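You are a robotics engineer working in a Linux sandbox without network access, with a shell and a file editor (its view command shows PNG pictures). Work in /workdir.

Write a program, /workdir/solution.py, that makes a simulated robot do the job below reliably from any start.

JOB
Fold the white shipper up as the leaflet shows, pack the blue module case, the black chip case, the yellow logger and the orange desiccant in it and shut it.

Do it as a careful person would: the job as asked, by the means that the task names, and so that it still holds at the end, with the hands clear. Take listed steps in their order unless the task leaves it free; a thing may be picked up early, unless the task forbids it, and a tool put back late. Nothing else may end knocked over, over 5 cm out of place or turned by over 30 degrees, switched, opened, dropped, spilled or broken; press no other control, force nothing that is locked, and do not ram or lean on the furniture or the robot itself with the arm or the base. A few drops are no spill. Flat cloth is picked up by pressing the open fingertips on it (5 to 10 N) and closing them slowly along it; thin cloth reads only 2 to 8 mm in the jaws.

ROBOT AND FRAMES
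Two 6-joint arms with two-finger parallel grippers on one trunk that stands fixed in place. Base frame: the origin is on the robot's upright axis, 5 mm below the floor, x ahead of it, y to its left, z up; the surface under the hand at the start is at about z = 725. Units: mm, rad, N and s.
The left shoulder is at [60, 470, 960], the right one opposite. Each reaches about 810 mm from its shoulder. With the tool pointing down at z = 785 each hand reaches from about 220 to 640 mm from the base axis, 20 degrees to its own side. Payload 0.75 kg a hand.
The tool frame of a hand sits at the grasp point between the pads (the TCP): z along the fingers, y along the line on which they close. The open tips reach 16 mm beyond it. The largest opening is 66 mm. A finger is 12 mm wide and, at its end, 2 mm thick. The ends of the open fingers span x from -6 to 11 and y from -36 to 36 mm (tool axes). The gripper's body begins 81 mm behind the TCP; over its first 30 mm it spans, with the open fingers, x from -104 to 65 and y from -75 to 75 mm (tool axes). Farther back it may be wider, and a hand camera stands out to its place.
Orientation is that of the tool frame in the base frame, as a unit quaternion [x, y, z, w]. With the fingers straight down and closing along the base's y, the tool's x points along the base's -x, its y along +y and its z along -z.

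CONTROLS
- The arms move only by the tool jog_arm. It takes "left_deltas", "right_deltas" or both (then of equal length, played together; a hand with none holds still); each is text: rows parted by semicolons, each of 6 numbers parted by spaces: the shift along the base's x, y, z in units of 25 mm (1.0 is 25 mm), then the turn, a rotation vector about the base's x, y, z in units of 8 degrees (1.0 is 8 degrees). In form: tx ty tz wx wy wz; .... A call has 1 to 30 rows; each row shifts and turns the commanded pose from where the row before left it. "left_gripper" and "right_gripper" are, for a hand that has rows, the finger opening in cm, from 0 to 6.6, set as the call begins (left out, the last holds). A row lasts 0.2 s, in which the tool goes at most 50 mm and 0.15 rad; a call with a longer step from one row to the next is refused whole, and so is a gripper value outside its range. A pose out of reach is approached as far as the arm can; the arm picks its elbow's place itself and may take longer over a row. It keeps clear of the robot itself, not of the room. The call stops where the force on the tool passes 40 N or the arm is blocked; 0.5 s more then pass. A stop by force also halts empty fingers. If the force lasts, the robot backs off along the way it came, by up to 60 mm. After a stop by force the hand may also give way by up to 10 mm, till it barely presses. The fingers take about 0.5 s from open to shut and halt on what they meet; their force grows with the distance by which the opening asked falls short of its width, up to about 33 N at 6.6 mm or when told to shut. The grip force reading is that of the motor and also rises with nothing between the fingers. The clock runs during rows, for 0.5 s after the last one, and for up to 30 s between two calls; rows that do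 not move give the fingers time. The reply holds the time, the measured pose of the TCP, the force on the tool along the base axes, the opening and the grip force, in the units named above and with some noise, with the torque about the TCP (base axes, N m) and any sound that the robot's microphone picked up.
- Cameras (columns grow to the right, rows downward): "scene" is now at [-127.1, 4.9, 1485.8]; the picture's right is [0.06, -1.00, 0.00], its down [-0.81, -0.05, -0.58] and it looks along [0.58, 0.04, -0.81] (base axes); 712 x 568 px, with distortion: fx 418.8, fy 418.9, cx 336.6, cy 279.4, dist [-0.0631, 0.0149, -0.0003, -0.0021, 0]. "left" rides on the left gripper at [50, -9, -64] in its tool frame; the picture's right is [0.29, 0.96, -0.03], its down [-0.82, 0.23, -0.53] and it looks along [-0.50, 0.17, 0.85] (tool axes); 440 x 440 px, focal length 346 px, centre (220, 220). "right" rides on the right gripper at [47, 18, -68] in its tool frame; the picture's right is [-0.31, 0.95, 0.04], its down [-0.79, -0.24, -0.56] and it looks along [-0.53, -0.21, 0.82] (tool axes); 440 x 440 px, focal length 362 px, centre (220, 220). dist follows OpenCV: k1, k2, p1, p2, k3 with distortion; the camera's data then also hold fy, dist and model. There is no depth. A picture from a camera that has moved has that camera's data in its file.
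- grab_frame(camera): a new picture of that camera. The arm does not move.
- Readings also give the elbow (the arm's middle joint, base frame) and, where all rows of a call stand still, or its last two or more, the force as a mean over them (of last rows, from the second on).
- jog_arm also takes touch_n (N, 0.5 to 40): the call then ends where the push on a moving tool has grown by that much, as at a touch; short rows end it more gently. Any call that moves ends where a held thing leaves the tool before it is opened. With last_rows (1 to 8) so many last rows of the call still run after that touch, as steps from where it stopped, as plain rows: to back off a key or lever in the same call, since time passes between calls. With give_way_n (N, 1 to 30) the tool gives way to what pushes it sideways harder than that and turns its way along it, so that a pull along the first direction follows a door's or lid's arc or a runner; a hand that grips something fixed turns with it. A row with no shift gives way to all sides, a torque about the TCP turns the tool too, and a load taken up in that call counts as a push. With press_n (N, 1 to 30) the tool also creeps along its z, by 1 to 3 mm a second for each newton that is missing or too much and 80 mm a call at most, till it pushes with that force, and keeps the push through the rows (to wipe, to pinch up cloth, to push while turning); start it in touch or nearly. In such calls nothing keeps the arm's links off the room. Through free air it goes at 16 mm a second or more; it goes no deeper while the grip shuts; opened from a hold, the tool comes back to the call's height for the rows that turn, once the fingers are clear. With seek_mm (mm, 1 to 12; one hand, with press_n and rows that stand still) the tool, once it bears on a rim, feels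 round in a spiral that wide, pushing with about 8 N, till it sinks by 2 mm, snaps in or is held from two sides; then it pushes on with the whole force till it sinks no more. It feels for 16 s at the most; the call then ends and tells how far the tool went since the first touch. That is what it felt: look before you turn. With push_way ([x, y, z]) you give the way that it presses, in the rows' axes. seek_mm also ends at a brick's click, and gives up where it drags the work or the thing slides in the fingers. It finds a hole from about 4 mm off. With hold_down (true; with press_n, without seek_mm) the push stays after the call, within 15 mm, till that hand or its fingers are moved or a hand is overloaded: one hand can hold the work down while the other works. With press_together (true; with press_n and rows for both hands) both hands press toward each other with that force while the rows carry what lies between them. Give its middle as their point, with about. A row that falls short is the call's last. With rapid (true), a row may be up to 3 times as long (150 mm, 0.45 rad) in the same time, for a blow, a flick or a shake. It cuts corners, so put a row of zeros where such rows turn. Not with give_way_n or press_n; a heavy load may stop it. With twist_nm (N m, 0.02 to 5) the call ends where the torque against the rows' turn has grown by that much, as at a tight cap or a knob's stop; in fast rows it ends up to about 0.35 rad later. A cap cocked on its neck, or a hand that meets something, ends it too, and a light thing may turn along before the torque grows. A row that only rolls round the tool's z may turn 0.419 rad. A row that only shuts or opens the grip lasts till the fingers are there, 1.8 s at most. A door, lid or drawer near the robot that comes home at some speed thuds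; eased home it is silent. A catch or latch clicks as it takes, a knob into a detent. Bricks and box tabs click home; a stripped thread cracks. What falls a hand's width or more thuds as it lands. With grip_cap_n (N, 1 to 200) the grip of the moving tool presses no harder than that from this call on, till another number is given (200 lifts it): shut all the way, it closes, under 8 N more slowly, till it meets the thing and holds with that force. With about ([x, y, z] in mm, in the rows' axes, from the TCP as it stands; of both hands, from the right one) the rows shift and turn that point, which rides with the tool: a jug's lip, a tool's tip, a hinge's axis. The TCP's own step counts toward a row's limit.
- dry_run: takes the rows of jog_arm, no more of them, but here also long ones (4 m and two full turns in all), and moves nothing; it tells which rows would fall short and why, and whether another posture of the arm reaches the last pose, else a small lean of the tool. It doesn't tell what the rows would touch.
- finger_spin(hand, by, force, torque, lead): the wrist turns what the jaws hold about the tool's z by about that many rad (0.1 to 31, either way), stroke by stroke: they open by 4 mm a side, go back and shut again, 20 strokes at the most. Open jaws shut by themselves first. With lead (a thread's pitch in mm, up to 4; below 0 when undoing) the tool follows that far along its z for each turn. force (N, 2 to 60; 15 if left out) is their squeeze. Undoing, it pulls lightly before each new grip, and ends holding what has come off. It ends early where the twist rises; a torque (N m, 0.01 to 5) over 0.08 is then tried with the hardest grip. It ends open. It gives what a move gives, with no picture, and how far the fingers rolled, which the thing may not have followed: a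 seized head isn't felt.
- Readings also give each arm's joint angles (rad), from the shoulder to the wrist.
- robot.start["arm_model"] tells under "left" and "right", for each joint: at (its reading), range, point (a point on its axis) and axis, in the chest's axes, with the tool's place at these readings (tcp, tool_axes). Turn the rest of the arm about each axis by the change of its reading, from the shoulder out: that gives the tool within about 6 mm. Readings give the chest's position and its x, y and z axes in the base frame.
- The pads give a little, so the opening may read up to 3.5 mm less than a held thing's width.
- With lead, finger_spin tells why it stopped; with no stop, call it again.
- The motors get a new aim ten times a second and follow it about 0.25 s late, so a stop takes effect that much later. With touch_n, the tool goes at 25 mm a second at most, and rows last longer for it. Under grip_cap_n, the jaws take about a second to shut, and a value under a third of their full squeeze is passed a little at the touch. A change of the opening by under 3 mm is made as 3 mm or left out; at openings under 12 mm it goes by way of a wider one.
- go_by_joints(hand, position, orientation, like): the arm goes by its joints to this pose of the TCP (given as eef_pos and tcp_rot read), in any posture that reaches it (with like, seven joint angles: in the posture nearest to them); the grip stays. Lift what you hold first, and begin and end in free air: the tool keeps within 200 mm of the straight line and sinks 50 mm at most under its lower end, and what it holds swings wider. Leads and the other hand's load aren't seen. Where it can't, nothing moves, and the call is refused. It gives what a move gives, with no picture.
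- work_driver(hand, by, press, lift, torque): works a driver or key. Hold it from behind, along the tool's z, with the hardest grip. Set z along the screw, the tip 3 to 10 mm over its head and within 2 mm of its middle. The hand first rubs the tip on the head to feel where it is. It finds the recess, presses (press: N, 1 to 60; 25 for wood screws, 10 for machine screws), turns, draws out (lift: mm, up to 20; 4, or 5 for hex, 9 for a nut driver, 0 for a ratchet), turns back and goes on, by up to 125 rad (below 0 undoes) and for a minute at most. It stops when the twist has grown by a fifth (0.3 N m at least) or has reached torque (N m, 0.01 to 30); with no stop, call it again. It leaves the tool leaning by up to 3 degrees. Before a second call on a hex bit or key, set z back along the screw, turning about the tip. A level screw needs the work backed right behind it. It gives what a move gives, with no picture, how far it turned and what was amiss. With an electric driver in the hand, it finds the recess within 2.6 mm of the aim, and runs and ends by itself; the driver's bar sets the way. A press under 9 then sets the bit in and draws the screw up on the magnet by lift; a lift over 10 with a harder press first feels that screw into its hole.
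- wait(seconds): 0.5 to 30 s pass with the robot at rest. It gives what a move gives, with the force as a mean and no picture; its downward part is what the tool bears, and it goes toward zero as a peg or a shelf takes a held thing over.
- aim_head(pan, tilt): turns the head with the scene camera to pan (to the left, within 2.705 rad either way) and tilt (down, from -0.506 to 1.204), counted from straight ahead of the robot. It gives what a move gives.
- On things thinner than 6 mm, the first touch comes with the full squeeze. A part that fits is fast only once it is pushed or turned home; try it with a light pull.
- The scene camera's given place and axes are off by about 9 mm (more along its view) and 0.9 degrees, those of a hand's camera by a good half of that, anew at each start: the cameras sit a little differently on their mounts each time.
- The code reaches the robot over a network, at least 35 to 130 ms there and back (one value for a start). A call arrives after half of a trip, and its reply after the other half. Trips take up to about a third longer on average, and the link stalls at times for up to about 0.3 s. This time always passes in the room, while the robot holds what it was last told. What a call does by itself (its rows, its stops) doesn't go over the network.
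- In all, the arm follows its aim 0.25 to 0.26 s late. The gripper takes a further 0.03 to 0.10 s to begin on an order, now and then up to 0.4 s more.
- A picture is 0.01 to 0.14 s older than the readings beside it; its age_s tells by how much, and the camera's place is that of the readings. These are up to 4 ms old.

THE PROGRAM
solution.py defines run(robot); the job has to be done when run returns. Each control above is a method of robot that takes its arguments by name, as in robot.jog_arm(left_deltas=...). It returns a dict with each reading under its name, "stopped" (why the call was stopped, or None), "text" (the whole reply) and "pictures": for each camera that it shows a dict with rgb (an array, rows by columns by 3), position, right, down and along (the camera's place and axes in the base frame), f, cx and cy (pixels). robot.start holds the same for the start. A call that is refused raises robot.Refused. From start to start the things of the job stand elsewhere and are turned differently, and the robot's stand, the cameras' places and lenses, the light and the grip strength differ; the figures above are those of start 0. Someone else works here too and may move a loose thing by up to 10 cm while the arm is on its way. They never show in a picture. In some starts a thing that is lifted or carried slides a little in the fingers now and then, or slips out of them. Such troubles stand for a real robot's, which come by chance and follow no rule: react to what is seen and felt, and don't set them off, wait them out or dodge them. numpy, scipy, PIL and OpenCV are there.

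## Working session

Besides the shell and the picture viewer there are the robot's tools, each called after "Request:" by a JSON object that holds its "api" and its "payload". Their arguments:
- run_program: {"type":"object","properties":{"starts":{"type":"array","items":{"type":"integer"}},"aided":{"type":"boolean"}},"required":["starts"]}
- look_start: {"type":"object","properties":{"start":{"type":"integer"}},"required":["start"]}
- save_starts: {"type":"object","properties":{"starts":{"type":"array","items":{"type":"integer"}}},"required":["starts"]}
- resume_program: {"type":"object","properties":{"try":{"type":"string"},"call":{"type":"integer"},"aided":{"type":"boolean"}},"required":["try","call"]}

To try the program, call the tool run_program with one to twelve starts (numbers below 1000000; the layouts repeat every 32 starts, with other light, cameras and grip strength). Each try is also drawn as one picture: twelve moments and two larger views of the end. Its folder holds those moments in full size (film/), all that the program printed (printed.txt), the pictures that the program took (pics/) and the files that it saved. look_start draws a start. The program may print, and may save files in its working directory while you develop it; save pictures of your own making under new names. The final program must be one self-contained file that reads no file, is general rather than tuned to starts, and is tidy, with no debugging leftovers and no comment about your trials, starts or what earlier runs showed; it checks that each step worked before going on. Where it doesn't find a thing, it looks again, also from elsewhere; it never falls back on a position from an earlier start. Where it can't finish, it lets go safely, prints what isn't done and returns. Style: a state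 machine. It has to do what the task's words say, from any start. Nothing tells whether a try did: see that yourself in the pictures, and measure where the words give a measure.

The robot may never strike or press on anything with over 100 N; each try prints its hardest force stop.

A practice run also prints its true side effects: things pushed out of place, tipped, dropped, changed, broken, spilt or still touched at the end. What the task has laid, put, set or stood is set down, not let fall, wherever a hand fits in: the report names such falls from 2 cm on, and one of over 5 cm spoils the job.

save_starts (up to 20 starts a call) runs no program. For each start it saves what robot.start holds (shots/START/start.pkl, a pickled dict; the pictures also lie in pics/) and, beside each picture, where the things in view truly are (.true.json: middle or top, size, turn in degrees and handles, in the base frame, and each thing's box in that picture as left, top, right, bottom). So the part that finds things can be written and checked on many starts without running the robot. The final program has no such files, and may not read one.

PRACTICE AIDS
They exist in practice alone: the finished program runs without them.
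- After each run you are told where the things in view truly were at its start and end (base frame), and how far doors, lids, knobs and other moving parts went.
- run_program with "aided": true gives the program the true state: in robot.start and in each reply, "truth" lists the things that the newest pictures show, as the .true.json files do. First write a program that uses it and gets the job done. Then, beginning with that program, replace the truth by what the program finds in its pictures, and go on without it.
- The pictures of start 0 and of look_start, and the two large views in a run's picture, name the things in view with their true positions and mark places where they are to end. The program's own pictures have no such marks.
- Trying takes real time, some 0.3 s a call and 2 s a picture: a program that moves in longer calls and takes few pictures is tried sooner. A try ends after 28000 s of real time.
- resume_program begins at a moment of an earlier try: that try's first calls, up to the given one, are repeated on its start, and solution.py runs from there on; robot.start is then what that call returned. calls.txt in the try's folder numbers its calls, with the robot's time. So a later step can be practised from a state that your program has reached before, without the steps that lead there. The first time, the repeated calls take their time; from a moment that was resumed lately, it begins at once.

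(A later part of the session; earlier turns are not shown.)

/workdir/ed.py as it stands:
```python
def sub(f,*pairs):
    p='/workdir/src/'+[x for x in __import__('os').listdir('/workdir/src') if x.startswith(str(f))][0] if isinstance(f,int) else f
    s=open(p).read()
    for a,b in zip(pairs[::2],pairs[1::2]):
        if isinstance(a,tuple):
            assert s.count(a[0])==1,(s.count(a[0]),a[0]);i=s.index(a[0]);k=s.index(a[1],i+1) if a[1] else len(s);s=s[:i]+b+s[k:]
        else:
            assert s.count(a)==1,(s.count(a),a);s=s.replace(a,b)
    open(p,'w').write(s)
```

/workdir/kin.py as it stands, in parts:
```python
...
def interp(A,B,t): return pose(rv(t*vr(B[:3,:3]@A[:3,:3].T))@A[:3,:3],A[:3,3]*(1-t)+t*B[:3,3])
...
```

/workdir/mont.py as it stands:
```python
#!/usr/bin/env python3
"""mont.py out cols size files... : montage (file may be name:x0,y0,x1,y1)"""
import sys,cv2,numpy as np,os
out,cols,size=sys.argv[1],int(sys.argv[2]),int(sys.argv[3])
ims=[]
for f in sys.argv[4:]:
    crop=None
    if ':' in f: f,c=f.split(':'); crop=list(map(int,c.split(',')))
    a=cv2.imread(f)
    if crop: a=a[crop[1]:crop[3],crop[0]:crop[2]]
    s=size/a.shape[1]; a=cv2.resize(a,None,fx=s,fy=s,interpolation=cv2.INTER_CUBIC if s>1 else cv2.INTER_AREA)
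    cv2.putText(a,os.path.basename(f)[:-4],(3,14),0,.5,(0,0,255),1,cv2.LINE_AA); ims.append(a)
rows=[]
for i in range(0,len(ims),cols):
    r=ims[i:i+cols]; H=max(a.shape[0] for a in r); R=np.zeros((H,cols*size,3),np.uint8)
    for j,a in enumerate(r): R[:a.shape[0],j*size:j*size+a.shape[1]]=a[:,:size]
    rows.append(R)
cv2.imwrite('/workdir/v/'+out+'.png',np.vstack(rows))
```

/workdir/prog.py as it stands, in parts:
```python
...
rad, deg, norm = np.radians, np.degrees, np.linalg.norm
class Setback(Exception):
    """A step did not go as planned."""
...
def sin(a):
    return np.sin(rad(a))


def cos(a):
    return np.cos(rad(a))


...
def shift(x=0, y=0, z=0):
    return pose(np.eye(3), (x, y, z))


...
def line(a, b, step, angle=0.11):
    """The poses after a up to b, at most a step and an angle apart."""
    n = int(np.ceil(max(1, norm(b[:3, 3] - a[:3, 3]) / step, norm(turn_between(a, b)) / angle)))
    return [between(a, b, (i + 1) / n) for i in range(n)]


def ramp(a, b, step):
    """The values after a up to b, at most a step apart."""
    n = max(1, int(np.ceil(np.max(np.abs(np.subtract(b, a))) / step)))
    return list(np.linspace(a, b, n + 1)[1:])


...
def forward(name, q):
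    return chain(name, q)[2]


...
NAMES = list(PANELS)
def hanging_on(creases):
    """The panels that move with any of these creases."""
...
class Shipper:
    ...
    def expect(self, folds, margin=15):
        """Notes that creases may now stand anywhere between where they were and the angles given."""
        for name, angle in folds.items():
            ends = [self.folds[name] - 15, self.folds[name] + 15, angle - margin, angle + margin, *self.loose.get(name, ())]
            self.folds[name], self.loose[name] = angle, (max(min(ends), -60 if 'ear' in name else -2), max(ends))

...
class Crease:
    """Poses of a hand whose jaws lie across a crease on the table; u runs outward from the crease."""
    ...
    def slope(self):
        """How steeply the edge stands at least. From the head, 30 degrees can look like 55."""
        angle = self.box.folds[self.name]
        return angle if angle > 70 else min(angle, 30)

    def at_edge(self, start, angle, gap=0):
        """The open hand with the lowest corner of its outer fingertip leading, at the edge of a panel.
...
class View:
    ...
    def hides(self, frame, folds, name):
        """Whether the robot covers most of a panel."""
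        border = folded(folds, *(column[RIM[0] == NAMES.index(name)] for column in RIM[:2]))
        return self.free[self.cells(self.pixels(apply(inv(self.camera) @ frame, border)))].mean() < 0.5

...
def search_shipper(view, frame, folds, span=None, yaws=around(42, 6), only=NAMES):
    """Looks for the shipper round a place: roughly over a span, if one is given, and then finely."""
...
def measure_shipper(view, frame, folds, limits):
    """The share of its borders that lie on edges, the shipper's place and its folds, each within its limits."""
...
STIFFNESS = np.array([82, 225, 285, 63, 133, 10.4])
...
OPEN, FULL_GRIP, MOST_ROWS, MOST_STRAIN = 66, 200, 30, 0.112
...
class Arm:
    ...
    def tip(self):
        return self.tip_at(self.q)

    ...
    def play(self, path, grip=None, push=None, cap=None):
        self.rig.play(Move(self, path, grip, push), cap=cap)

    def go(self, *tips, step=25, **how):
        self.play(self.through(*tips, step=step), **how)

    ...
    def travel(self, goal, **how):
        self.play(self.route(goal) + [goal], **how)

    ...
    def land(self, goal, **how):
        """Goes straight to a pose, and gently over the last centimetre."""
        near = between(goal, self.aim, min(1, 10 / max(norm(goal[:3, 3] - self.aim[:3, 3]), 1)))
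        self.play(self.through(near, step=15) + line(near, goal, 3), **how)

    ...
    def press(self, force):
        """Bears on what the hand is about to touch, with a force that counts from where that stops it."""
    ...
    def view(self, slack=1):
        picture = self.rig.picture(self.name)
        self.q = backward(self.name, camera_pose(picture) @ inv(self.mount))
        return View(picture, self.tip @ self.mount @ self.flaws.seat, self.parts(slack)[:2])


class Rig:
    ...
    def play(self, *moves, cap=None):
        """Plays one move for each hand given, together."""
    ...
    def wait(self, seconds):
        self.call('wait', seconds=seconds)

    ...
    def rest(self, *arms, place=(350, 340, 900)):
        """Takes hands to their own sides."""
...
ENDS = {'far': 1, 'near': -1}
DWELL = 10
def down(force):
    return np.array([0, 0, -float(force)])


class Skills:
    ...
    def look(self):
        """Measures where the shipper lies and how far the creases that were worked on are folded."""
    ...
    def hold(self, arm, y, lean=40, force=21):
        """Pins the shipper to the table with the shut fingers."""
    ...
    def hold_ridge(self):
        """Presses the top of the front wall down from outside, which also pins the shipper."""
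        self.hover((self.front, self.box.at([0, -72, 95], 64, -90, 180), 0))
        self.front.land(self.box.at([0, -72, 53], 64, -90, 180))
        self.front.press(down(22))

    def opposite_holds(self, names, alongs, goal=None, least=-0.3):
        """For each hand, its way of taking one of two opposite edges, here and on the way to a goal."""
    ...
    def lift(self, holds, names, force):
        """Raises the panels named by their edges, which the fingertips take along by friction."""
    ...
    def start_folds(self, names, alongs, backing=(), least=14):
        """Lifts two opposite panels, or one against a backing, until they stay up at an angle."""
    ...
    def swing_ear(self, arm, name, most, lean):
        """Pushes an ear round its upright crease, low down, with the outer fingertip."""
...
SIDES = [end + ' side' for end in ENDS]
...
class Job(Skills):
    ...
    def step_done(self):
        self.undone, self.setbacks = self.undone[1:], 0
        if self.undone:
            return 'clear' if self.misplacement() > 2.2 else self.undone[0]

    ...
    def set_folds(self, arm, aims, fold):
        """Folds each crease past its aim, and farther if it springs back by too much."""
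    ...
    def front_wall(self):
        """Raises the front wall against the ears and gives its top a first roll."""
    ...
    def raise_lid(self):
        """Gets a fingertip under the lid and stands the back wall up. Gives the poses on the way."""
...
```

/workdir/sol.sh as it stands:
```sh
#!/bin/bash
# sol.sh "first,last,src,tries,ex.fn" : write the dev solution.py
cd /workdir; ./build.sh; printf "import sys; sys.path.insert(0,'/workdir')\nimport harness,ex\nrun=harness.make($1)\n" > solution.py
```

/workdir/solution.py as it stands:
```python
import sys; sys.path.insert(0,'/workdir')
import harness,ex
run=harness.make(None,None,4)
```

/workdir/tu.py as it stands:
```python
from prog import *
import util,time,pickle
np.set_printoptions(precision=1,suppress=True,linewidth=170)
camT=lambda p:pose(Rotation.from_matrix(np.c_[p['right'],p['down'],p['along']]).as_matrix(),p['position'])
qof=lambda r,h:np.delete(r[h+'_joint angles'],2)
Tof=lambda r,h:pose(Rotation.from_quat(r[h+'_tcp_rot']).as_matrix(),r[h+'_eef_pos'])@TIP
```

```bash
cd /workdir && export OMP_NUM_THREADS=1 OPENBLAS_NUM_THREADS=1; cp -r src src_116; python3 - <<'E'
from ed import sub
sub(6,("        for span, only, loose in ((None, steady","        share, frame, folds = max(results"),
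"""        for span, only, loose in ((None, steady, box.loose), (None, (), box.loose), (None, NAMES, box.loose),
                                  ((140, 140), NAMES, box.loose), ((28, 28), steady, raised)):
            frame = search_shipper(view, box.frame, box.folds, span, only=only) if only else box.frame
            share, frame, folds = measure_shipper(view, frame, box.folds, loose)
            results.append((share, frame, folds))
            if share < 0.85:
                results.append(measure_shipper(view, search_shipper(view, frame, folds), box.folds, loose))
            if max(share, results[-1][0]) > 0.8:
                break
""",
"""            return shift(z=z) @ crease.at_edge(*[self.box.folds[crease.name]] * 2, gap)
""","""            angle = self.box.folds[crease.name]
            angle = 90 if angle > (90 if gap else 70) else angle
            return shift(z=z) @ crease.at_edge(angle, angle, gap)
""",
("    def start_folds(","        beyond = np.zeros(3)"),
'''    def start_folds(self, names, pair, alongs, least=22):
        """Lifts those named of two opposite panels until one stays up at an angle. Gives the ones that do."""
        forces = [14, 13, 15, 12, 16]
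        while max(self.box.folds[name] for name in names) < least:
            if not forces:
                raise Setback(' and '.join(names) + ' will not come up')
            self.lift(self.opposite_holds(pair, alongs), names, forces.pop(0))
            self.look()
            least *= 0.93
        return [name for name in names if self.box.folds[name] >= 0.85 * least]

    def bend(self, arm, crease, most, attempt):
        """Pushes a panel over to an angle with the outer fingertip, and lets the crease take a set.

        The hand gives way to the panel, so the fingertip keeps low at first, lest it slip over the edge."""
        radius, start = 0.78 * crease.length, crease.slope()

        def at(u, z):
            return crease.at(u, max(z, 3.5) + 7 * sin(crease.lean), 0, -OPEN / 2)

        def arc(angle):
            reach = np.interp(angle, (30, 90), (crease.length - 7 - 3 * attempt, radius))
            sink = np.interp(angle, (60, 90), (8.5, 1.5))
            return at(reach * cos(angle) + 1.5 * sin(angle), 1.5 + radius * sin(angle) - sink * cos(angle))

        u, z = crease.length * cos(start), radius * sin(start) - 6
        arm.travel(at(u + 11, 76), grip=OPEN)
        arm.land(at(u + 11, z))
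        self.box.expect({crease.name: max(start, 0.6 * most)})
        self.box.expect(dict.fromkeys(hanging_on([crease.name])[1:], -15), margin=40)
        arm.play(line(arm.aim, at(u + 3 - 6 * cos(start), z), 4) + [arc(angle) for angle in ramp(start, most, 5)])
''',
"deg(np.arctan2(z - 5.5, u + OPEN / 2))","deg(np.arctan2(z - 1.5 - 7 * sin(crease.lean), u + OPEN / 2))",
"self.rig.wait(dwell)","self.rig.wait(DWELL)")
sub(7,("    def set_folds(","    def front_wall("),
'''    def set_folds(self, arm, leasts, most, pin, fold):
        """Folds each crease to `most` while the other hand pins the shipper, and farther if it springs back too far."""
        mosts = dict.fromkeys(leasts, most)
        for attempt in range(4):
            lacks = {name: least - self.box.folds[name] for name, least in leasts.items()}
            short = [name for name in leasts if lacks[name] > attempt]
            if not short:
                return self.rig.rest()
            if attempt == 3:
                raise Setback(' and '.join(short) + ' will not stay folded')
            if attempt == 0:
                pin()
            for name in short:
                if attempt and lacks[name] < 12:
                    mosts[name] += 3 + lacks[name]
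                fold(name, mosts[name], attempt)
            self.rig.rest(arm)
            self.look()

    def fold_up(self, arm, leasts, most, pin, place, pair, alongs):
        """Starts flat panels by their edges, and bends each over as soon as it has come up."""
        def fold(name, angle, attempt):
            self.bend(arm, Crease(self.box, name, *place), angle, attempt)

        while leasts:
            raised = {name: leasts.pop(name) for name in self.start_folds(list(leasts), pair, alongs)}
            self.set_folds(arm, raised, most, pin, fold)

    def sides(self):
        self.fold_up(self.front, {'far side': 83, 'near side': 86}, 150, lambda: self.hold(self.back, 25),
                     (-20, 37, -90), SIDES, (20, 0, 45, -25, -50))
        return self.step_done()

    def back_ears(self, pin):
        self.set_folds(self.back, dict.fromkeys(BACK_EARS, 85.5), 153, pin,
                       lambda name, angle, _: self.swing_ear(self.back, name, angle, 42))

    def ears(self):
        self.set_folds(self.front, dict.fromkeys(FRONT_EARS, 73), 136, lambda: self.hold(self.back, 25),
                       lambda name, angle, _: self.swing_ear(self.front, name, angle, 33))
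        self.back_ears(lambda: self.hold(self.front, -25, lean=22, force=16))
        return self.step_done()

''',
"SIDES = [end + ' side' for end in ENDS]\n","SIDES, FRONT_EARS, BACK_EARS, WINGS = ([f'{end} {name}' for end in ENDS]\n                                       for name in ('side', 'front ear', 'back ear', 'wing'))\n",
"self.start_folds(['inner wall'], [0], ['flap'], least=9)","self.start_folds(['inner wall'], ['inner wall', 'flap'], [0], least=10)",
"self.astride(width, (-42, 47))","self.astride(width, (-46, 47), (-43, 37))",
"self.astride(width, (-37, 45), (-33, 36))","self.astride(width, (-34, 36))",
("        for z in (21, 16, 13, 18):","            if front.width < 11.5"),
"""        for z, roll in ((19, 0), (12, 0), (11, -7), (11, -11)):
            if z < 19:
                front.go(*self.astride(front.width, (2 - front.width, z)), step=3, cap=8)
            front.go(self.across().at(-8, z, roll, 6), grip=0, push=down(0), cap=FULL_GRIP)
""",
("    def astride(","    def press_ridge"),
'''    def across(self):
        return Crease(self.box, 'front wall', 38, -7, 180)

    def astride(self, width, *places):
        """The front hand across the front wall, with its inner fingertip at each of the places (u, z)."""
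        return [self.across().at(u, z, 0, width / 2 + 1) for u, z in places]

''',
"""[Crease(box, 'front wall', 38, -7, 180).at(u, z, -26, -width / 2)
                   for u, z in ((64, 110), (64, 36), (0, 45))] + self""","""[self.across().at(u, z, -26, -width / 2) for u, z in ((64, 110), (64, 36), (0, 45))]
            way += self""",
"self.front, Crease(self.box, 'front wall', 38, -7, 180)","self.front, self.across()",
("        aims = {'far wing': 87","        return self.step_done()"),
"""        def pin():
            self.hold(self.front, 170)

        self.fold_up(self.back, {'far wing': 85, 'near wing': 88}, 147, pin, (220, 30, 90), WINGS, (205, 194))
        self.fold_up(self.back, {'flap': 57}, 112, pin, (0, 0, 180), ['front wall', 'flap'], [0])
""",
"""        self.hold_ridge()
        self.look()
        if box.folds['back wall'] + box.folds['lid'] < 8:
""","""        flat = box.folds['back wall'] + box.folds['lid'] < 8
        if flat:
            box.expect({name: box.folds[name] for name in BACK_EARS}, margin=25)
            self.look()
            self.back_ears(self.hold_ridge)
        self.hold_ridge()
        if flat:
""",
"""        self.hold_ridge()
        self.look()
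        self.raise_lid()""","""        self.hold_ridge()
        self.raise_lid()""")
sub(6,"""        self.front.press(down(22))
""","""        self.front.press(down(22))
        self.look()
""")
sub(4,"""            strain = np.cross(axes, tip[:3, 3] - points) @ force / 1000 / STIFFNESS
""","""            levers = np.cross(axes, tip[:3, 3] - points)
            strain = levers @ force / 1000 / STIFFNESS
""","""strain / max(1, np.abs(strain).max() / MOST_STRAIN))""","strain / max(1, np.abs(strain).max() / MOST_STRAIN, norm(strain @ levers) / MOST_LEAD))",
"OPEN, FULL_GRIP, MOST_ROWS, MOST_STRAIN = 66, 200, 30, 0.112","OPEN, FULL_GRIP, MOST_ROWS, MOST_STRAIN, MOST_LEAD = 66, 200, 30, 0.112, 78")
E
./build.sh; grep -n "def hanging_on" -A7 src/2_model.py; python3 mock.py | cut -c1-150 | grep -v "^[0-9]* 419,-*57\( [a-z]*\)*$" | head; ./ev.py 116_start4 116_start38; python3 - <<'E'
import pickle,glob,re
from prog import *
R=[]
for d in sorted(glob.glob('runs/11[16]*')):
    for e in pickle.load(open(d+'/log.pkl','rb')):
        if e['asked'] is not None and any(w[0]=='lift' for w in e['where']) and np.any(e['push']):
            R.append((round(norm((forward(e['h'],e['asked'])-forward(e['h'],e['q']))[:3,3])),round(np.abs(e['asked']-e['q']).max()*1000)))
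print(*[f'{a}/{b}' for a,b in sorted(R)[-14:]])
E
```

```text
45:def hanging_on(creases):
46-    """The panels that move with any of these creases."""
47-    moving = []
48-    for name, p in PANELS.items():
49-        if name in creases or p.parent in moving:
50-            moving.append(name)
51-    return moving
52-
116/38/507 0.80 e=2,1 l=15/-2 | 116/42/442 0.88 e=3,-1 l=5/-2 | 116/49/383 0.70 e=10,-5 nw=62/87 | 116/49/384 0.66 e=10,-4  | 116/49/401 0.77 e=11,-2  | 116/49/402 0.74 e=12,-2  | 116/49/404 0.74 e=12,-2  | 116/49/406 0.79 e=10,-3  | 116/49/423 the shipper does not look as it should e=50,1  | 116/49/440 the shipper does not look as it should e=50,1  | 173
83/111 83/113 84/114 85/115 85/116 86/98 87/113 88/107 89/110 90/110 90/113 91/111 92/110 94/112
```

```bash
cd /workdir && export OMP_NUM_THREADS=1 OPENBLAS_NUM_THREADS=1; python3 - <<'E'
from ed import sub
sub(4,"""            levers = np.cross(axes, tip[:3, 3] - points)
            strain = levers @ force / 1000 / STIFFNESS
""","""            strain = np.cross(axes, tip[:3, 3] - points) @ force / 1000 / STIFFNESS
""",", norm(strain @ levers) / MOST_LEAD","","MOST_STRAIN, MOST_LEAD = 66, 200, 30, 0.112, 78","MOST_STRAIN = 66, 200, 30, 0.11")
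sub(6,"box.loose.items() if view.hides(frame, folds, name)}","box.loose.items()\n                     if share < 0.78 or view.hides(frame, folds, name)}")
E
./sol.sh "None,None,3"; python3 mock.py 0 10
```

```text
0 419,-57
10 419,57
```

Request:
{"api": "run_program", "payload": {"starts": [32,33,42,49,50,61], "aided": true}}

```text
start 32: the program ran to its end; ended at 1509 s after 583 calls; force stops 0; side effects: none; picture: runs/117_start32/film.png
truly, at the start (base frame, mm): white shipper middle [369.0, -32.0, 726.0], turned 9.0 degrees; blue module case middle [428.0, -376.0, 733.0], turned 161.0 degrees; white shipper inside top [369.0, -30.0, 728.0], turned 9.0 degrees; black chip case middle [675.0, 209.0, 734.0], turned -13.0 degrees; yellow logger middle [284.0, -324.0, 734.0], turned -10.0 degrees; orange desiccant middle [325.0, 383.0, 735.0], turned 145.0 degrees; white shipper back wall middle [351.0, 78.0, 726.0], turned to -0.0 degrees (shut 90.0, open 0.0); white shipper lid middle [335.0, 183.0, 726.0], turned to -0.0 degrees (shut 90.0, open 0.0); white shipper left lid wing middle [220.0, 168.0, 726.0], turned to 0.0 degrees (shut 90.0, open 0.0); white shipper left back ear middle [227.0, 58.0, 726.0], turned to 0.0 degrees (shut 90.0, open 0.0); white shipper inner wall middle [395.0, -196.0, 726.0], turned to -0.0 degrees (shut 90.0, open 0.0); white shipper wall top middle [391.0, -169.0, 726.0], turned to -0.0 degrees (shut 90.0, open 0.0); white shipper right lid wing middle [449.0, 204.0, 726.0], turned to 0.0 degrees (shut 90.0, open 0.0); white shipper front wall middle [386.0, -142.0, 726.0], turned to -0.0 degrees (shut 90.0, open 0.0); white shipper right back ear middle [476.0, 97.0, 726.0], turned to 0.0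 degrees (shut 90.0, open 0.0); white shipper lid flap middle [319.0, 283.0, 726.0], turned to 0.0 degrees (shut 90.0, open 0.0)
truly, at the end (base frame, mm): black chip case middle [441.0, 25.0, 737.0], turned -2.0 degrees
truly, parts that move: white shipper back wall turns from 90 (shut) to 0 (open) degrees: -0 at the start, -0.1 to 90.6 on the way, 87.8 at the end; white shipper lid turns from 90 (shut) to 0 (open) degrees: -0 at the start, -2.4 to 94.5 on the way, 94.5 at the end; white shipper left lid wing turns from 90 (shut) to 0 (open) degrees: 0 at the start, 0 to 146.5 on the way, 87.9 at the end; white shipper left back ear turns from 90 (shut) to 0 (open) degrees: 0 at the start, -28 to 151.7 on the way, 90.6 at the end; white shipper inner wall turns from 90 (shut) to 0 (open) degrees: -0 at the start, -0 to 118.4 on the way, 89.7 at the end; white shipper wall top turns from 90 (shut) to 0 (open) degrees: -0 at the start, -0.5 to 91.1 on the way, 89.5 at the end; white shipper right lid wing turns from 90 (shut) to 0 (open) degrees: 0 at the start, 0 to 148.3 on the way, 88.4 at the end; white shipper front wall turns from 90 (shut) to 0 (open) degrees: -0 at the start, -0.2 to 93.2 on the way, 89.4 at the end

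start 33: the program ran to its end; ended at 1551 s after 617 calls; force stops 0; side effects: none; picture: runs/117_start33/film.png
truly, at the start (base frame, mm): white shipper middle [417.0, -49.0, 723.0], turned -15.0 degrees; blue module case middle [543.0, 409.0, 729.0], turned 127.0 degrees; white shipper inside top [418.0, -48.0, 724.0], turned -15.0 degrees; black chip case middle [328.0, 369.0, 730.0], turned -92.0 degrees; yellow logger middle [348.0, -454.0, 730.0], turned 32.0 degrees; orange desiccant middle [423.0, -309.0, 730.0], turned 84.0 degrees; white shipper wall top middle [382.0, -184.0, 723.0], turned to -0.0 degrees (shut 90.0, open 0.0); white shipper front wall middle [389.0, -157.0, 723.0], turned to -0.0 degrees (shut 90.0, open 0.0); white shipper inner wall middle [375.0, -211.0, 723.0], turned to -0.0 degrees (shut 90.0, open 0.0); white shipper left front ear middle [267.0, -126.0, 723.0], turned to -0.0 degrees (shut 90.0, open 0.0); white shipper right front ear middle [511.0, -190.0, 723.0], turned to -0.0 degrees (shut 90.0, open 0.0); white shipper left side middle [295.0, -18.0, 723.0], turned to 0.0 degrees (shut 90.0, open 0.0); white shipper right side middle [539.0, -81.0, 723.0], turned to 0.0 degrees (shut 90.0, open 0.0); white shipper left lid wing middle [361.0, 193.0, 723.0], turned to 0.0 degrees (shut 90.0, open 0.0); white shipper left back ear middle [323.0, 90.0, 723.0], turned to 0.0 degrees (shut 90.0, open 0.0); white shipper back wall middle [445.0, 58.0, 723.0], turned to -0.0 degrees (shut 90.0, open 0.0)
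truly, at the end (base frame, mm): black chip case middle [352.0, -27.0, 733.0], turned -2.0 degrees
truly, parts that move: white shipper wall top turns from 90 (shut) to 0 (open) degrees: -0 at the start, -0.3 to 90.8 on the way, 90.7 at the end; white shipper front wall turns from 90 (shut) to 0 (open) degrees: -0 at the start, -0.1 to 93.4 on the way, 89.4 at the end; white shipper inner wall turns from 90 (shut) to 0 (open) degrees: -0 at the start, -0 to 110.1 on the way, 88.5 at the end; white shipper left front ear turns from 90 (shut) to 0 (open) degrees: -0 at the start, -27.9 to 136.9 on the way, 89.6 at the end; white shipper right front ear turns from 90 (shut) to 0 (open) degrees: -0 at the start, -28.8 to 132.9 on the way, 89.6 at the end; white shipper left side turns from 90 (shut) to 0 (open) degrees: 0 at the start, 0 to 146.6 on the way, 89.6 at the end; white shipper right side turns from 90 (shut) to 0 (open) degrees: 0 at the start, 0 to 147.3 on the way, 89.6 at the end; white shipper left lid wing turns from 90 (shut) to 0 (open) degrees: 0 at the start, 0 to 150.3 on the way, 88.8 at the end

start 42: the program ran to its end; ended at 1325 s after 508 calls; force stops 0; side effects: none; picture: runs/117_start42/film.png
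truly, at the start (base frame, mm): white shipper middle [477.0, 22.0, 716.0], turned 179.0 degrees; blue module case middle [531.0, 472.0, 723.0], turned 70.0 degrees; white shipper inside top [477.0, 20.0, 717.0], turned 179.0 degrees; black chip case middle [321.0, -405.0, 723.0], turned -74.0 degrees; yellow logger middle [259.0, -496.0, 723.0], turned -22.0 degrees; orange desiccant middle [506.0, 309.0, 724.0], turned 175.0 degrees; white shipper right lid wing middle [357.0, -197.0, 716.0], turned to 0.0 degrees (shut 90.0, open 0.0); white shipper right back ear middle [349.0, -87.0, 716.0], turned to 0.0 degrees (shut 90.0, open 0.0); white shipper lid middle [473.0, -196.0, 716.0], turned to 0.0 degrees (shut 90.0, open 0.0); white shipper back wall middle [475.0, -90.0, 716.0], turned to -0.0 degrees (shut 90.0, open 0.0); white shipper right front ear middle [353.0, 136.0, 716.0], turned to -0.0 degrees (shut 90.0, open 0.0); white shipper right side middle [351.0, 24.0, 716.0], turned to 0.0 degrees (shut 90.0, open 0.0); white shipper lid flap middle [471.0, -297.0, 716.0], turned to 0.0 degrees (shut 90.0, open 0.0); white shipper front wall middle [479.0, 133.0, 716.0], turned to -0.0 degrees (shut 90.0, open 0.0); white shipper wall top middle [479.0, 161.0, 716.0], turned to -0.0 degrees (shut 90.0, open 0.0); white shipper left lid wing middle [589.0, -201.0, 716.0], turned to 0.0 degrees (shut 90.0, open 0.0)
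truly, at the end (base frame, mm): orange desiccant middle [328.0, 36.0, 727.0], turned -149.0 degrees
truly, parts that move: white shipper right lid wing turns from 90 (shut) to 0 (open) degrees: 0 at the start, 0 to 146.7 on the way, 87.9 at the end; white shipper right back ear turns from 90 (shut) to 0 (open) degrees: 0 at the start, -27.4 to 147.5 on the way, 89.5 at the end; white shipper lid turns from 90 (shut) to 0 (open) degrees: 0 at the start, -2.3 to 93.8 on the way, 93.8 at the end; white shipper back wall turns from 90 (shut) to 0 (open) degrees: -0 at the start, -0.1 to 90.5 on the way, 88.5 at the end; white shipper right front ear turns from 90 (shut) to 0 (open) degrees: -0 at the start, -27.5 to 133.2 on the way, 89.6 at the end; white shipper right side turns from 90 (shut) to 0 (open) degrees: 0 at the start, 0 to 146 on the way, 89.6 at the end; white shipper lid flap turns from 90 (shut) to 0 (open) degrees: 0 at the start, 0 to 118.5 on the way, 86.1 at the end; white shipper front wall turns from 90 (shut) to 0 (open) degrees: -0 at the start, -0.1 to 93.2 on the way, 89.4 at the end

start 49: the program ran to its end; ended at 1438 s after 566 calls; force stops 0; side effects: none; picture: runs/117_start49/film.png
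truly, at the start (base frame, mm): white shipper middle [423.0, -8.0, 712.0], turned -3.0 degrees; blue module case middle [681.0, -298.0, 720.0], turned -11.0 degrees; white shipper inside top [424.0, -6.0, 714.0], turned -3.0 degrees; black chip case middle [409.0, 381.0, 720.0], turned 117.0 degrees; yellow logger middle [619.0, 363.0, 721.0], turned -29.0 degrees; orange desiccant middle [530.0, -361.0, 721.0], turned 20.0 degrees; white shipper left front ear middle [292.0, -113.0, 712.0], turned to -0.0 degrees (shut 90.0, open 0.0); white shipper front wall middle [417.0, -119.0, 712.0], turned to -0.0 degrees (shut 90.0, open 0.0); white shipper wall top middle [416.0, -146.0, 712.0], turned to -0.0 degrees (shut 90.0, open 0.0); white shipper inner wall middle [414.0, -174.0, 712.0], turned to -0.0 degrees (shut 90.0, open 0.0); white shipper left back ear middle [304.0, 110.0, 712.0], turned to 0.0 degrees (shut 90.0, open 0.0); white shipper left side middle [297.0, -1.0, 712.0], turned to 0.0 degrees (shut 90.0, open 0.0); white shipper left lid wing middle [320.0, 219.0, 712.0], turned to 0.0 degrees (shut 90.0, open 0.0); white shipper back wall middle [429.0, 104.0, 712.0], turned to -0.0 degrees (shut 90.0, open 0.0); white shipper lid middle [435.0, 209.0, 712.0], turned to 0.0 degrees (shut 90.0, open 0.0); white shipper right front ear middle [543.0, -127.0, 712.0], turned to -0.0 degrees (shut 90.0, open 0.0)
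truly, at the end (base frame, mm): yellow logger middle [352.0, 25.0, 724.0], turned 0.0 degrees
truly, parts that move: white shipper left front ear turns from 90 (shut) to 0 (open) degrees: -0 at the start, -27.9 to 133.8 on the way, 89.6 at the end; white shipper front wall turns from 90 (shut) to 0 (open) degrees: -0 at the start, -0.2 to 92.3 on the way, 89.4 at the end; white shipper wall top turns from 90 (shut) to 0 (open) degrees: -0 at the start, -0.6 to 90.8 on the way, 89.7 at the end; white shipper inner wall turns from 90 (shut) to 0 (open) degrees: -0 at the start, -0 to 118.5 on the way, 89.4 at the end; white shipper left back ear turns from 90 (shut) to 0 (open) degrees: 0 at the start, -27.9 to 146.2 on the way, 89.5 at the end; white shipper left side turns from 90 (shut) to 0 (open) degrees: 0 at the start, 0 to 146.5 on the way, 89.6 at the end; white shipper left lid wing turns from 90 (shut) to 0 (open) degrees: 0 at the start, 0 to 150.7 on the way, 90 at the end; white shipper back wall turns from 90 (shut) to 0 (open) degrees: -0 at the start, -0.2 to 90.5 on the way, 88.3 at the end

start 50: the program ran to its end; ended at 1552 s after 618 calls; force stops 0; side effects: none; picture: runs/117_start50/film.png
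truly, at the start (base frame, mm): white shipper middle [418.0, -39.0, 729.0], turned 19.0 degrees; blue module case middle [283.0, -306.0, 737.0], turned -154.0 degrees; white shipper inside top [418.0, -38.0, 731.0], turned 19.0 degrees; black chip case middle [374.0, 347.0, 737.0], turned 28.0 degrees; yellow logger middle [580.0, -325.0, 737.0], turned 108.0 degrees; orange desiccant middle [272.0, 447.0, 738.0], turned -30.0 degrees; white shipper front wall middle [454.0, -145.0, 729.0], turned to -0.0 degrees (shut 90.0, open 0.0); white shipper left front ear middle [334.0, -186.0, 729.0], turned to -0.0 degrees (shut 90.0, open 0.0); white shipper wall top middle [462.0, -171.0, 729.0], turned to -0.0 degrees (shut 90.0, open 0.0); white shipper inner wall middle [471.0, -197.0, 729.0], turned to -0.0 degrees (shut 90.0, open 0.0); white shipper left side middle [299.0, -79.0, 729.0], turned to 0.0 degrees (shut 90.0, open 0.0); white shipper lid middle [349.0, 167.0, 729.0], turned to 0.0 degrees (shut 90.0, open 0.0); white shipper right front ear middle [573.0, -106.0, 729.0], turned to -0.0 degrees (shut 90.0, open 0.0); white shipper left lid wing middle [238.0, 133.0, 729.0], turned to 0.0 degrees (shut 90.0, open 0.0); white shipper lid flap middle [317.0, 263.0, 729.0], turned to 0.0 degrees (shut 90.0, open 0.0); white shipper right side middle [538.0, 1.0, 729.0], turned to 0.0 degrees (shut 90.0, open 0.0)
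truly, at the end (base frame, mm): black chip case middle [443.0, 35.0, 740.0], turned 180.0 degrees
truly, parts that move: white shipper front wall turns from 90 (shut) to 0 (open) degrees: -0 at the start, -0.1 to 93.3 on the way, 89.4 at the end; white shipper left front ear turns from 90 (shut) to 0 (open) degrees: -0 at the start, -27.9 to 132.9 on the way, 89.6 at the end; white shipper wall top turns from 90 (shut) to 0 (open) degrees: -0 at the start, -1.1 to 90.8 on the way, 90.5 at the end; white shipper inner wall turns from 90 (shut) to 0 (open) degrees: -0 at the start, -0 to 116.8 on the way, 88.6 at the end; white shipper left side turns from 90 (shut) to 0 (open) degrees: 0 at the start, 0 to 146.4 on the way, 89.6 at the end; white shipper lid turns from 90 (shut) to 0 (open) degrees: 0 at the start, -2.5 to 94.2 on the way, 94.2 at the end; white shipper right front ear turns from 90 (shut) to 0 (open) degrees: -0 at the start, -20.1 to 131.8 on the way, 89.6 at the end; white shipper left lid wing turns from 90 (shut) to 0 (open) degrees: 0 at the start, 0 to 149.1 on the way, 89.2 at the end

start 61: the program ran to its end; ended at 1403 s after 588 calls; force stops 0; side effects: none; picture: runs/117_start61/film.png
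truly, at the start (base frame, mm): white shipper middle [366.0, -42.0, 730.0], turned 36.0 degrees; blue module case middle [474.0, 363.0, 737.0], turned 166.0 degrees; white shipper inside top [365.0, -41.0, 732.0], turned 36.0 degrees; black chip case middle [536.0, -277.0, 738.0], turned 38.0 degrees; yellow logger middle [450.0, -350.0, 738.0], turned 145.0 degrees; orange desiccant middle [280.0, 401.0, 738.0], turned 120.0 degrees; white shipper right back ear middle [403.0, 121.0, 730.0], turned to 0.0 degrees (shut 90.0, open 0.0); white shipper right lid wing middle [330.0, 204.0, 730.0], turned to 0.0 degrees (shut 90.0, open 0.0); white shipper back wall middle [300.0, 48.0, 730.0], turned to -0.0 degrees (shut 90.0, open 0.0); white shipper lid middle [238.0, 134.0, 730.0], turned to -0.0 degrees (shut 90.0, open 0.0); white shipper right side middle [468.0, 32.0, 730.0], turned to 0.0 degrees (shut 90.0, open 0.0); white shipper lid flap middle [178.0, 216.0, 730.0], turned to 0.0 degrees (shut 90.0, open 0.0); white shipper left side middle [263.0, -116.0, 730.0], turned to 0.0 degrees (shut 90.0, open 0.0); white shipper left front ear middle [330.0, -207.0, 730.0], turned to -0.0 degrees (shut 90.0, open 0.0); white shipper right front ear middle [534.0, -59.0, 730.0], turned to -0.0 degrees (shut 90.0, open 0.0); white shipper front wall middle [431.0, -132.0, 730.0], turned to -0.0 degrees (shut 90.0, open 0.0)
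truly, at the end (base frame, mm): 
truly, parts that move: white shipper right back ear turns from 90 (shut) to 0 (open) degrees: 0 at the start, -7.7 to 150.1 on the way, 89.4 at the end; white shipper right lid wing turns from 90 (shut) to 0 (open) degrees: 0 at the start, 0 to 145.9 on the way, 87.9 at the end; white shipper back wall turns from 90 (shut) to 0 (open) degrees: -0 at the start, -0.1 to 90.5 on the way, 87.5 at the end; white shipper lid turns from 90 (shut) to 0 (open) degrees: -0 at the start, -2.3 to 94.8 on the way, 94.8 at the end; white shipper right side turns from 90 (shut) to 0 (open) degrees: 0 at the start, 0 to 143.1 on the way, 89.6 at the end; white shipper lid flap turns from 90 (shut) to 0 (open) degrees: 0 at the start, 0 to 119 on the way, 84.9 at the end; white shipper left side turns from 90 (shut) to 0 (open) degrees: 0 at the start, 0 to 146 on the way, 89.7 at the end; white shipper left front ear turns from 90 (shut) to 0 (open) degrees: -0 at the start, -27.7 to 131.2 on the way, 89.6 at the end
```

```bash
cd /workdir; ./oo.py | cut -c1-500
```

```text
== 117_start32 |59squar |75sides |144ears |192fron L239:wt=4/25,iw=30/13 |239lock !256slid !273ckck |282wing L417:iw=110/95 |422squa |433back L456:iw=107/90 |488squa |499pack |555shut |583None
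== 117_start33 |60squar |76sides |144ears |192fron |239lock !254slid !266ckck |275wing !345right hand out of reach, approached as far as the  
   SETBACK 375 near wing will not stay folded [wings, 1696, fold_up, 1571, set_folds, 1554] |406squa |417wing |473back L522:l=13/-2 |522squa |533pack |589shut |617None
== 117_start42 |60squar |76sides |129ears |177fron |224lock !241slid !256ckck |265wing L320:fw=54/26 |384back |414squa |425pack |480shut |508None
== 117_start49 |74squar |90sides L155:ffe=-14/-36,fbe=-15/-36 |158ears L164:ffe=-12/-36 |206fron |253lock !270slid !284ckck |293wing L372:0.74 |404back L423:iw=123/89 L434:f=81/58 |434squa L445:iw=113/89 |445pack 
   SETBACK 495 the yellow logger is not in the jaws [pack, 1770, transfer, 1397] |512squa |523pack |538shut |566None
== 117_start50 |86squar |102side |183squa |194ears |242fron !252slid L292:wt=10/28,iw=30/12 |292lock !309slid !323ckck |332wing L362:fw=54/31 
   SETBACK 409 the right hand does not reach that far [wings, 1696, fold_up, 1571, set_folds, 1556] |427squa |438wing |494back |524squa |535pack |590shut |618None
== 117_start61 |86squar |116side |194ears |242fron L273:wt=7/27,iw=34/16 |273lock !290slid !303ckck |312wing |409squa |420back |469squa |480pack 
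   SETBACK 513 the black chip case is not in the jaws [pack, 1770, transfer, 1397] |530squa |532pack |561shut |588None
```

```bash
cd /workdir && export OMP_NUM_THREADS=1 OPENBLAS_NUM_THREADS=1; cp prog.py good_prog.py; rm -rf src_116; cp -r src src_117; python3 -c "
from PIL import Image;import glob
print(Image.open(sorted(glob.glob('runs/117_start32/film/*'))[-1]).size, [f.split('/')[-1] for f in sorted(glob.glob('runs/117_start32/pics/*.png'))[-2:]])"; ./mont.py a 3 400 $(for s in 32 33 42 49 50 61; do echo $(ls runs/117_start$s/pics/*scene.png | tail -1):260,190,420,320; done); for s in 33 50; do echo -n "$s: "; sed -n '/ wings/,/ back_wall/p' runs/117_start$s/out.txt | grep -E "look|!!" | head -9 | sed 's/  look//; s/ wt=[0-9/]*//; s/ iw=[0-9/]*//' | cut -c1-150 | tr '\n' '|' ; echo; done; for s in 32 33 42 49 50 61; do echo -n "$s: "; sed -n '/ sides/,/ ears/p' runs/117_start$s/out.txt | grep look | sed 's/  look//; s/ [fn][fb]e=[-0-9/]*//g' | cut -c1-100 | tr '\n' '|' ;  sed -n '/ back_wall/,/ pack/p' runs/117_start$s/out.txt | grep -o "[fn]be=[0-9/]*" | tr '\n' ' '; echo; done
```

```text
(640, 400) ['600_scene.png', '620_scene.png']
33:  291 fw=24/24 nw=7/7| 306 fw=86/87 nbe=89/81| 325 nw=15/15| 341 nw=20/20|  !! 345 ['right hand out of reach, approached as far as the arm can: row 2 (row 2: joint 2 at its end (1 is at the shoulder); short by 3.0 mm and 0.0| 356 nw=20/20| 366 nw=20/20| 375 nw=21/20| 417 ns=93/89|
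50:  348 fw=28/30 nw=7/7| 362 fw=54/31| 372 fw=92/91| 391 nw=11/12| 407 nw=22/23| 438 ns=93/89| 456 nw=94/89| 475 f=27/34| 491 f=63/66|
32:  91 fs=15 ns=17/18| 107 fs=26 ns=23/24| 141 fs=86/85 ns=91/87|fbe=85 nbe=73 fbe=102/102 nbe=92/91 
33:  92 fs=12 ns=9/11| 108 fs=25 ns=27/29| 141 fs=87/87 ns=92/87|fbe=89 nbe=81/82 nbe=93/92 
42:  92 fs=20 ns=22/24| 126 fs=85/85 ns=92/87|fbe=87 nbe=86 
49:  106 fs=19 ns=20/22| 122 fs=26 ns=24/26| 155 0.80 fs=95/93 ns=89/87|fbe=89 nbe=87 
50:  118 fs=27 ns=8| 138 fs=85/85| 144| 157 ns=26/28| 178 ns=91/87| 194 ns=91/87|fbe=88 nbe=87/87 
61:  132 fs=17 ns=28/29| 153 ns=92/87| 172 fs=29| 191 fs=85/85|fbe=88 nbe=85 nbe=89/90 
```

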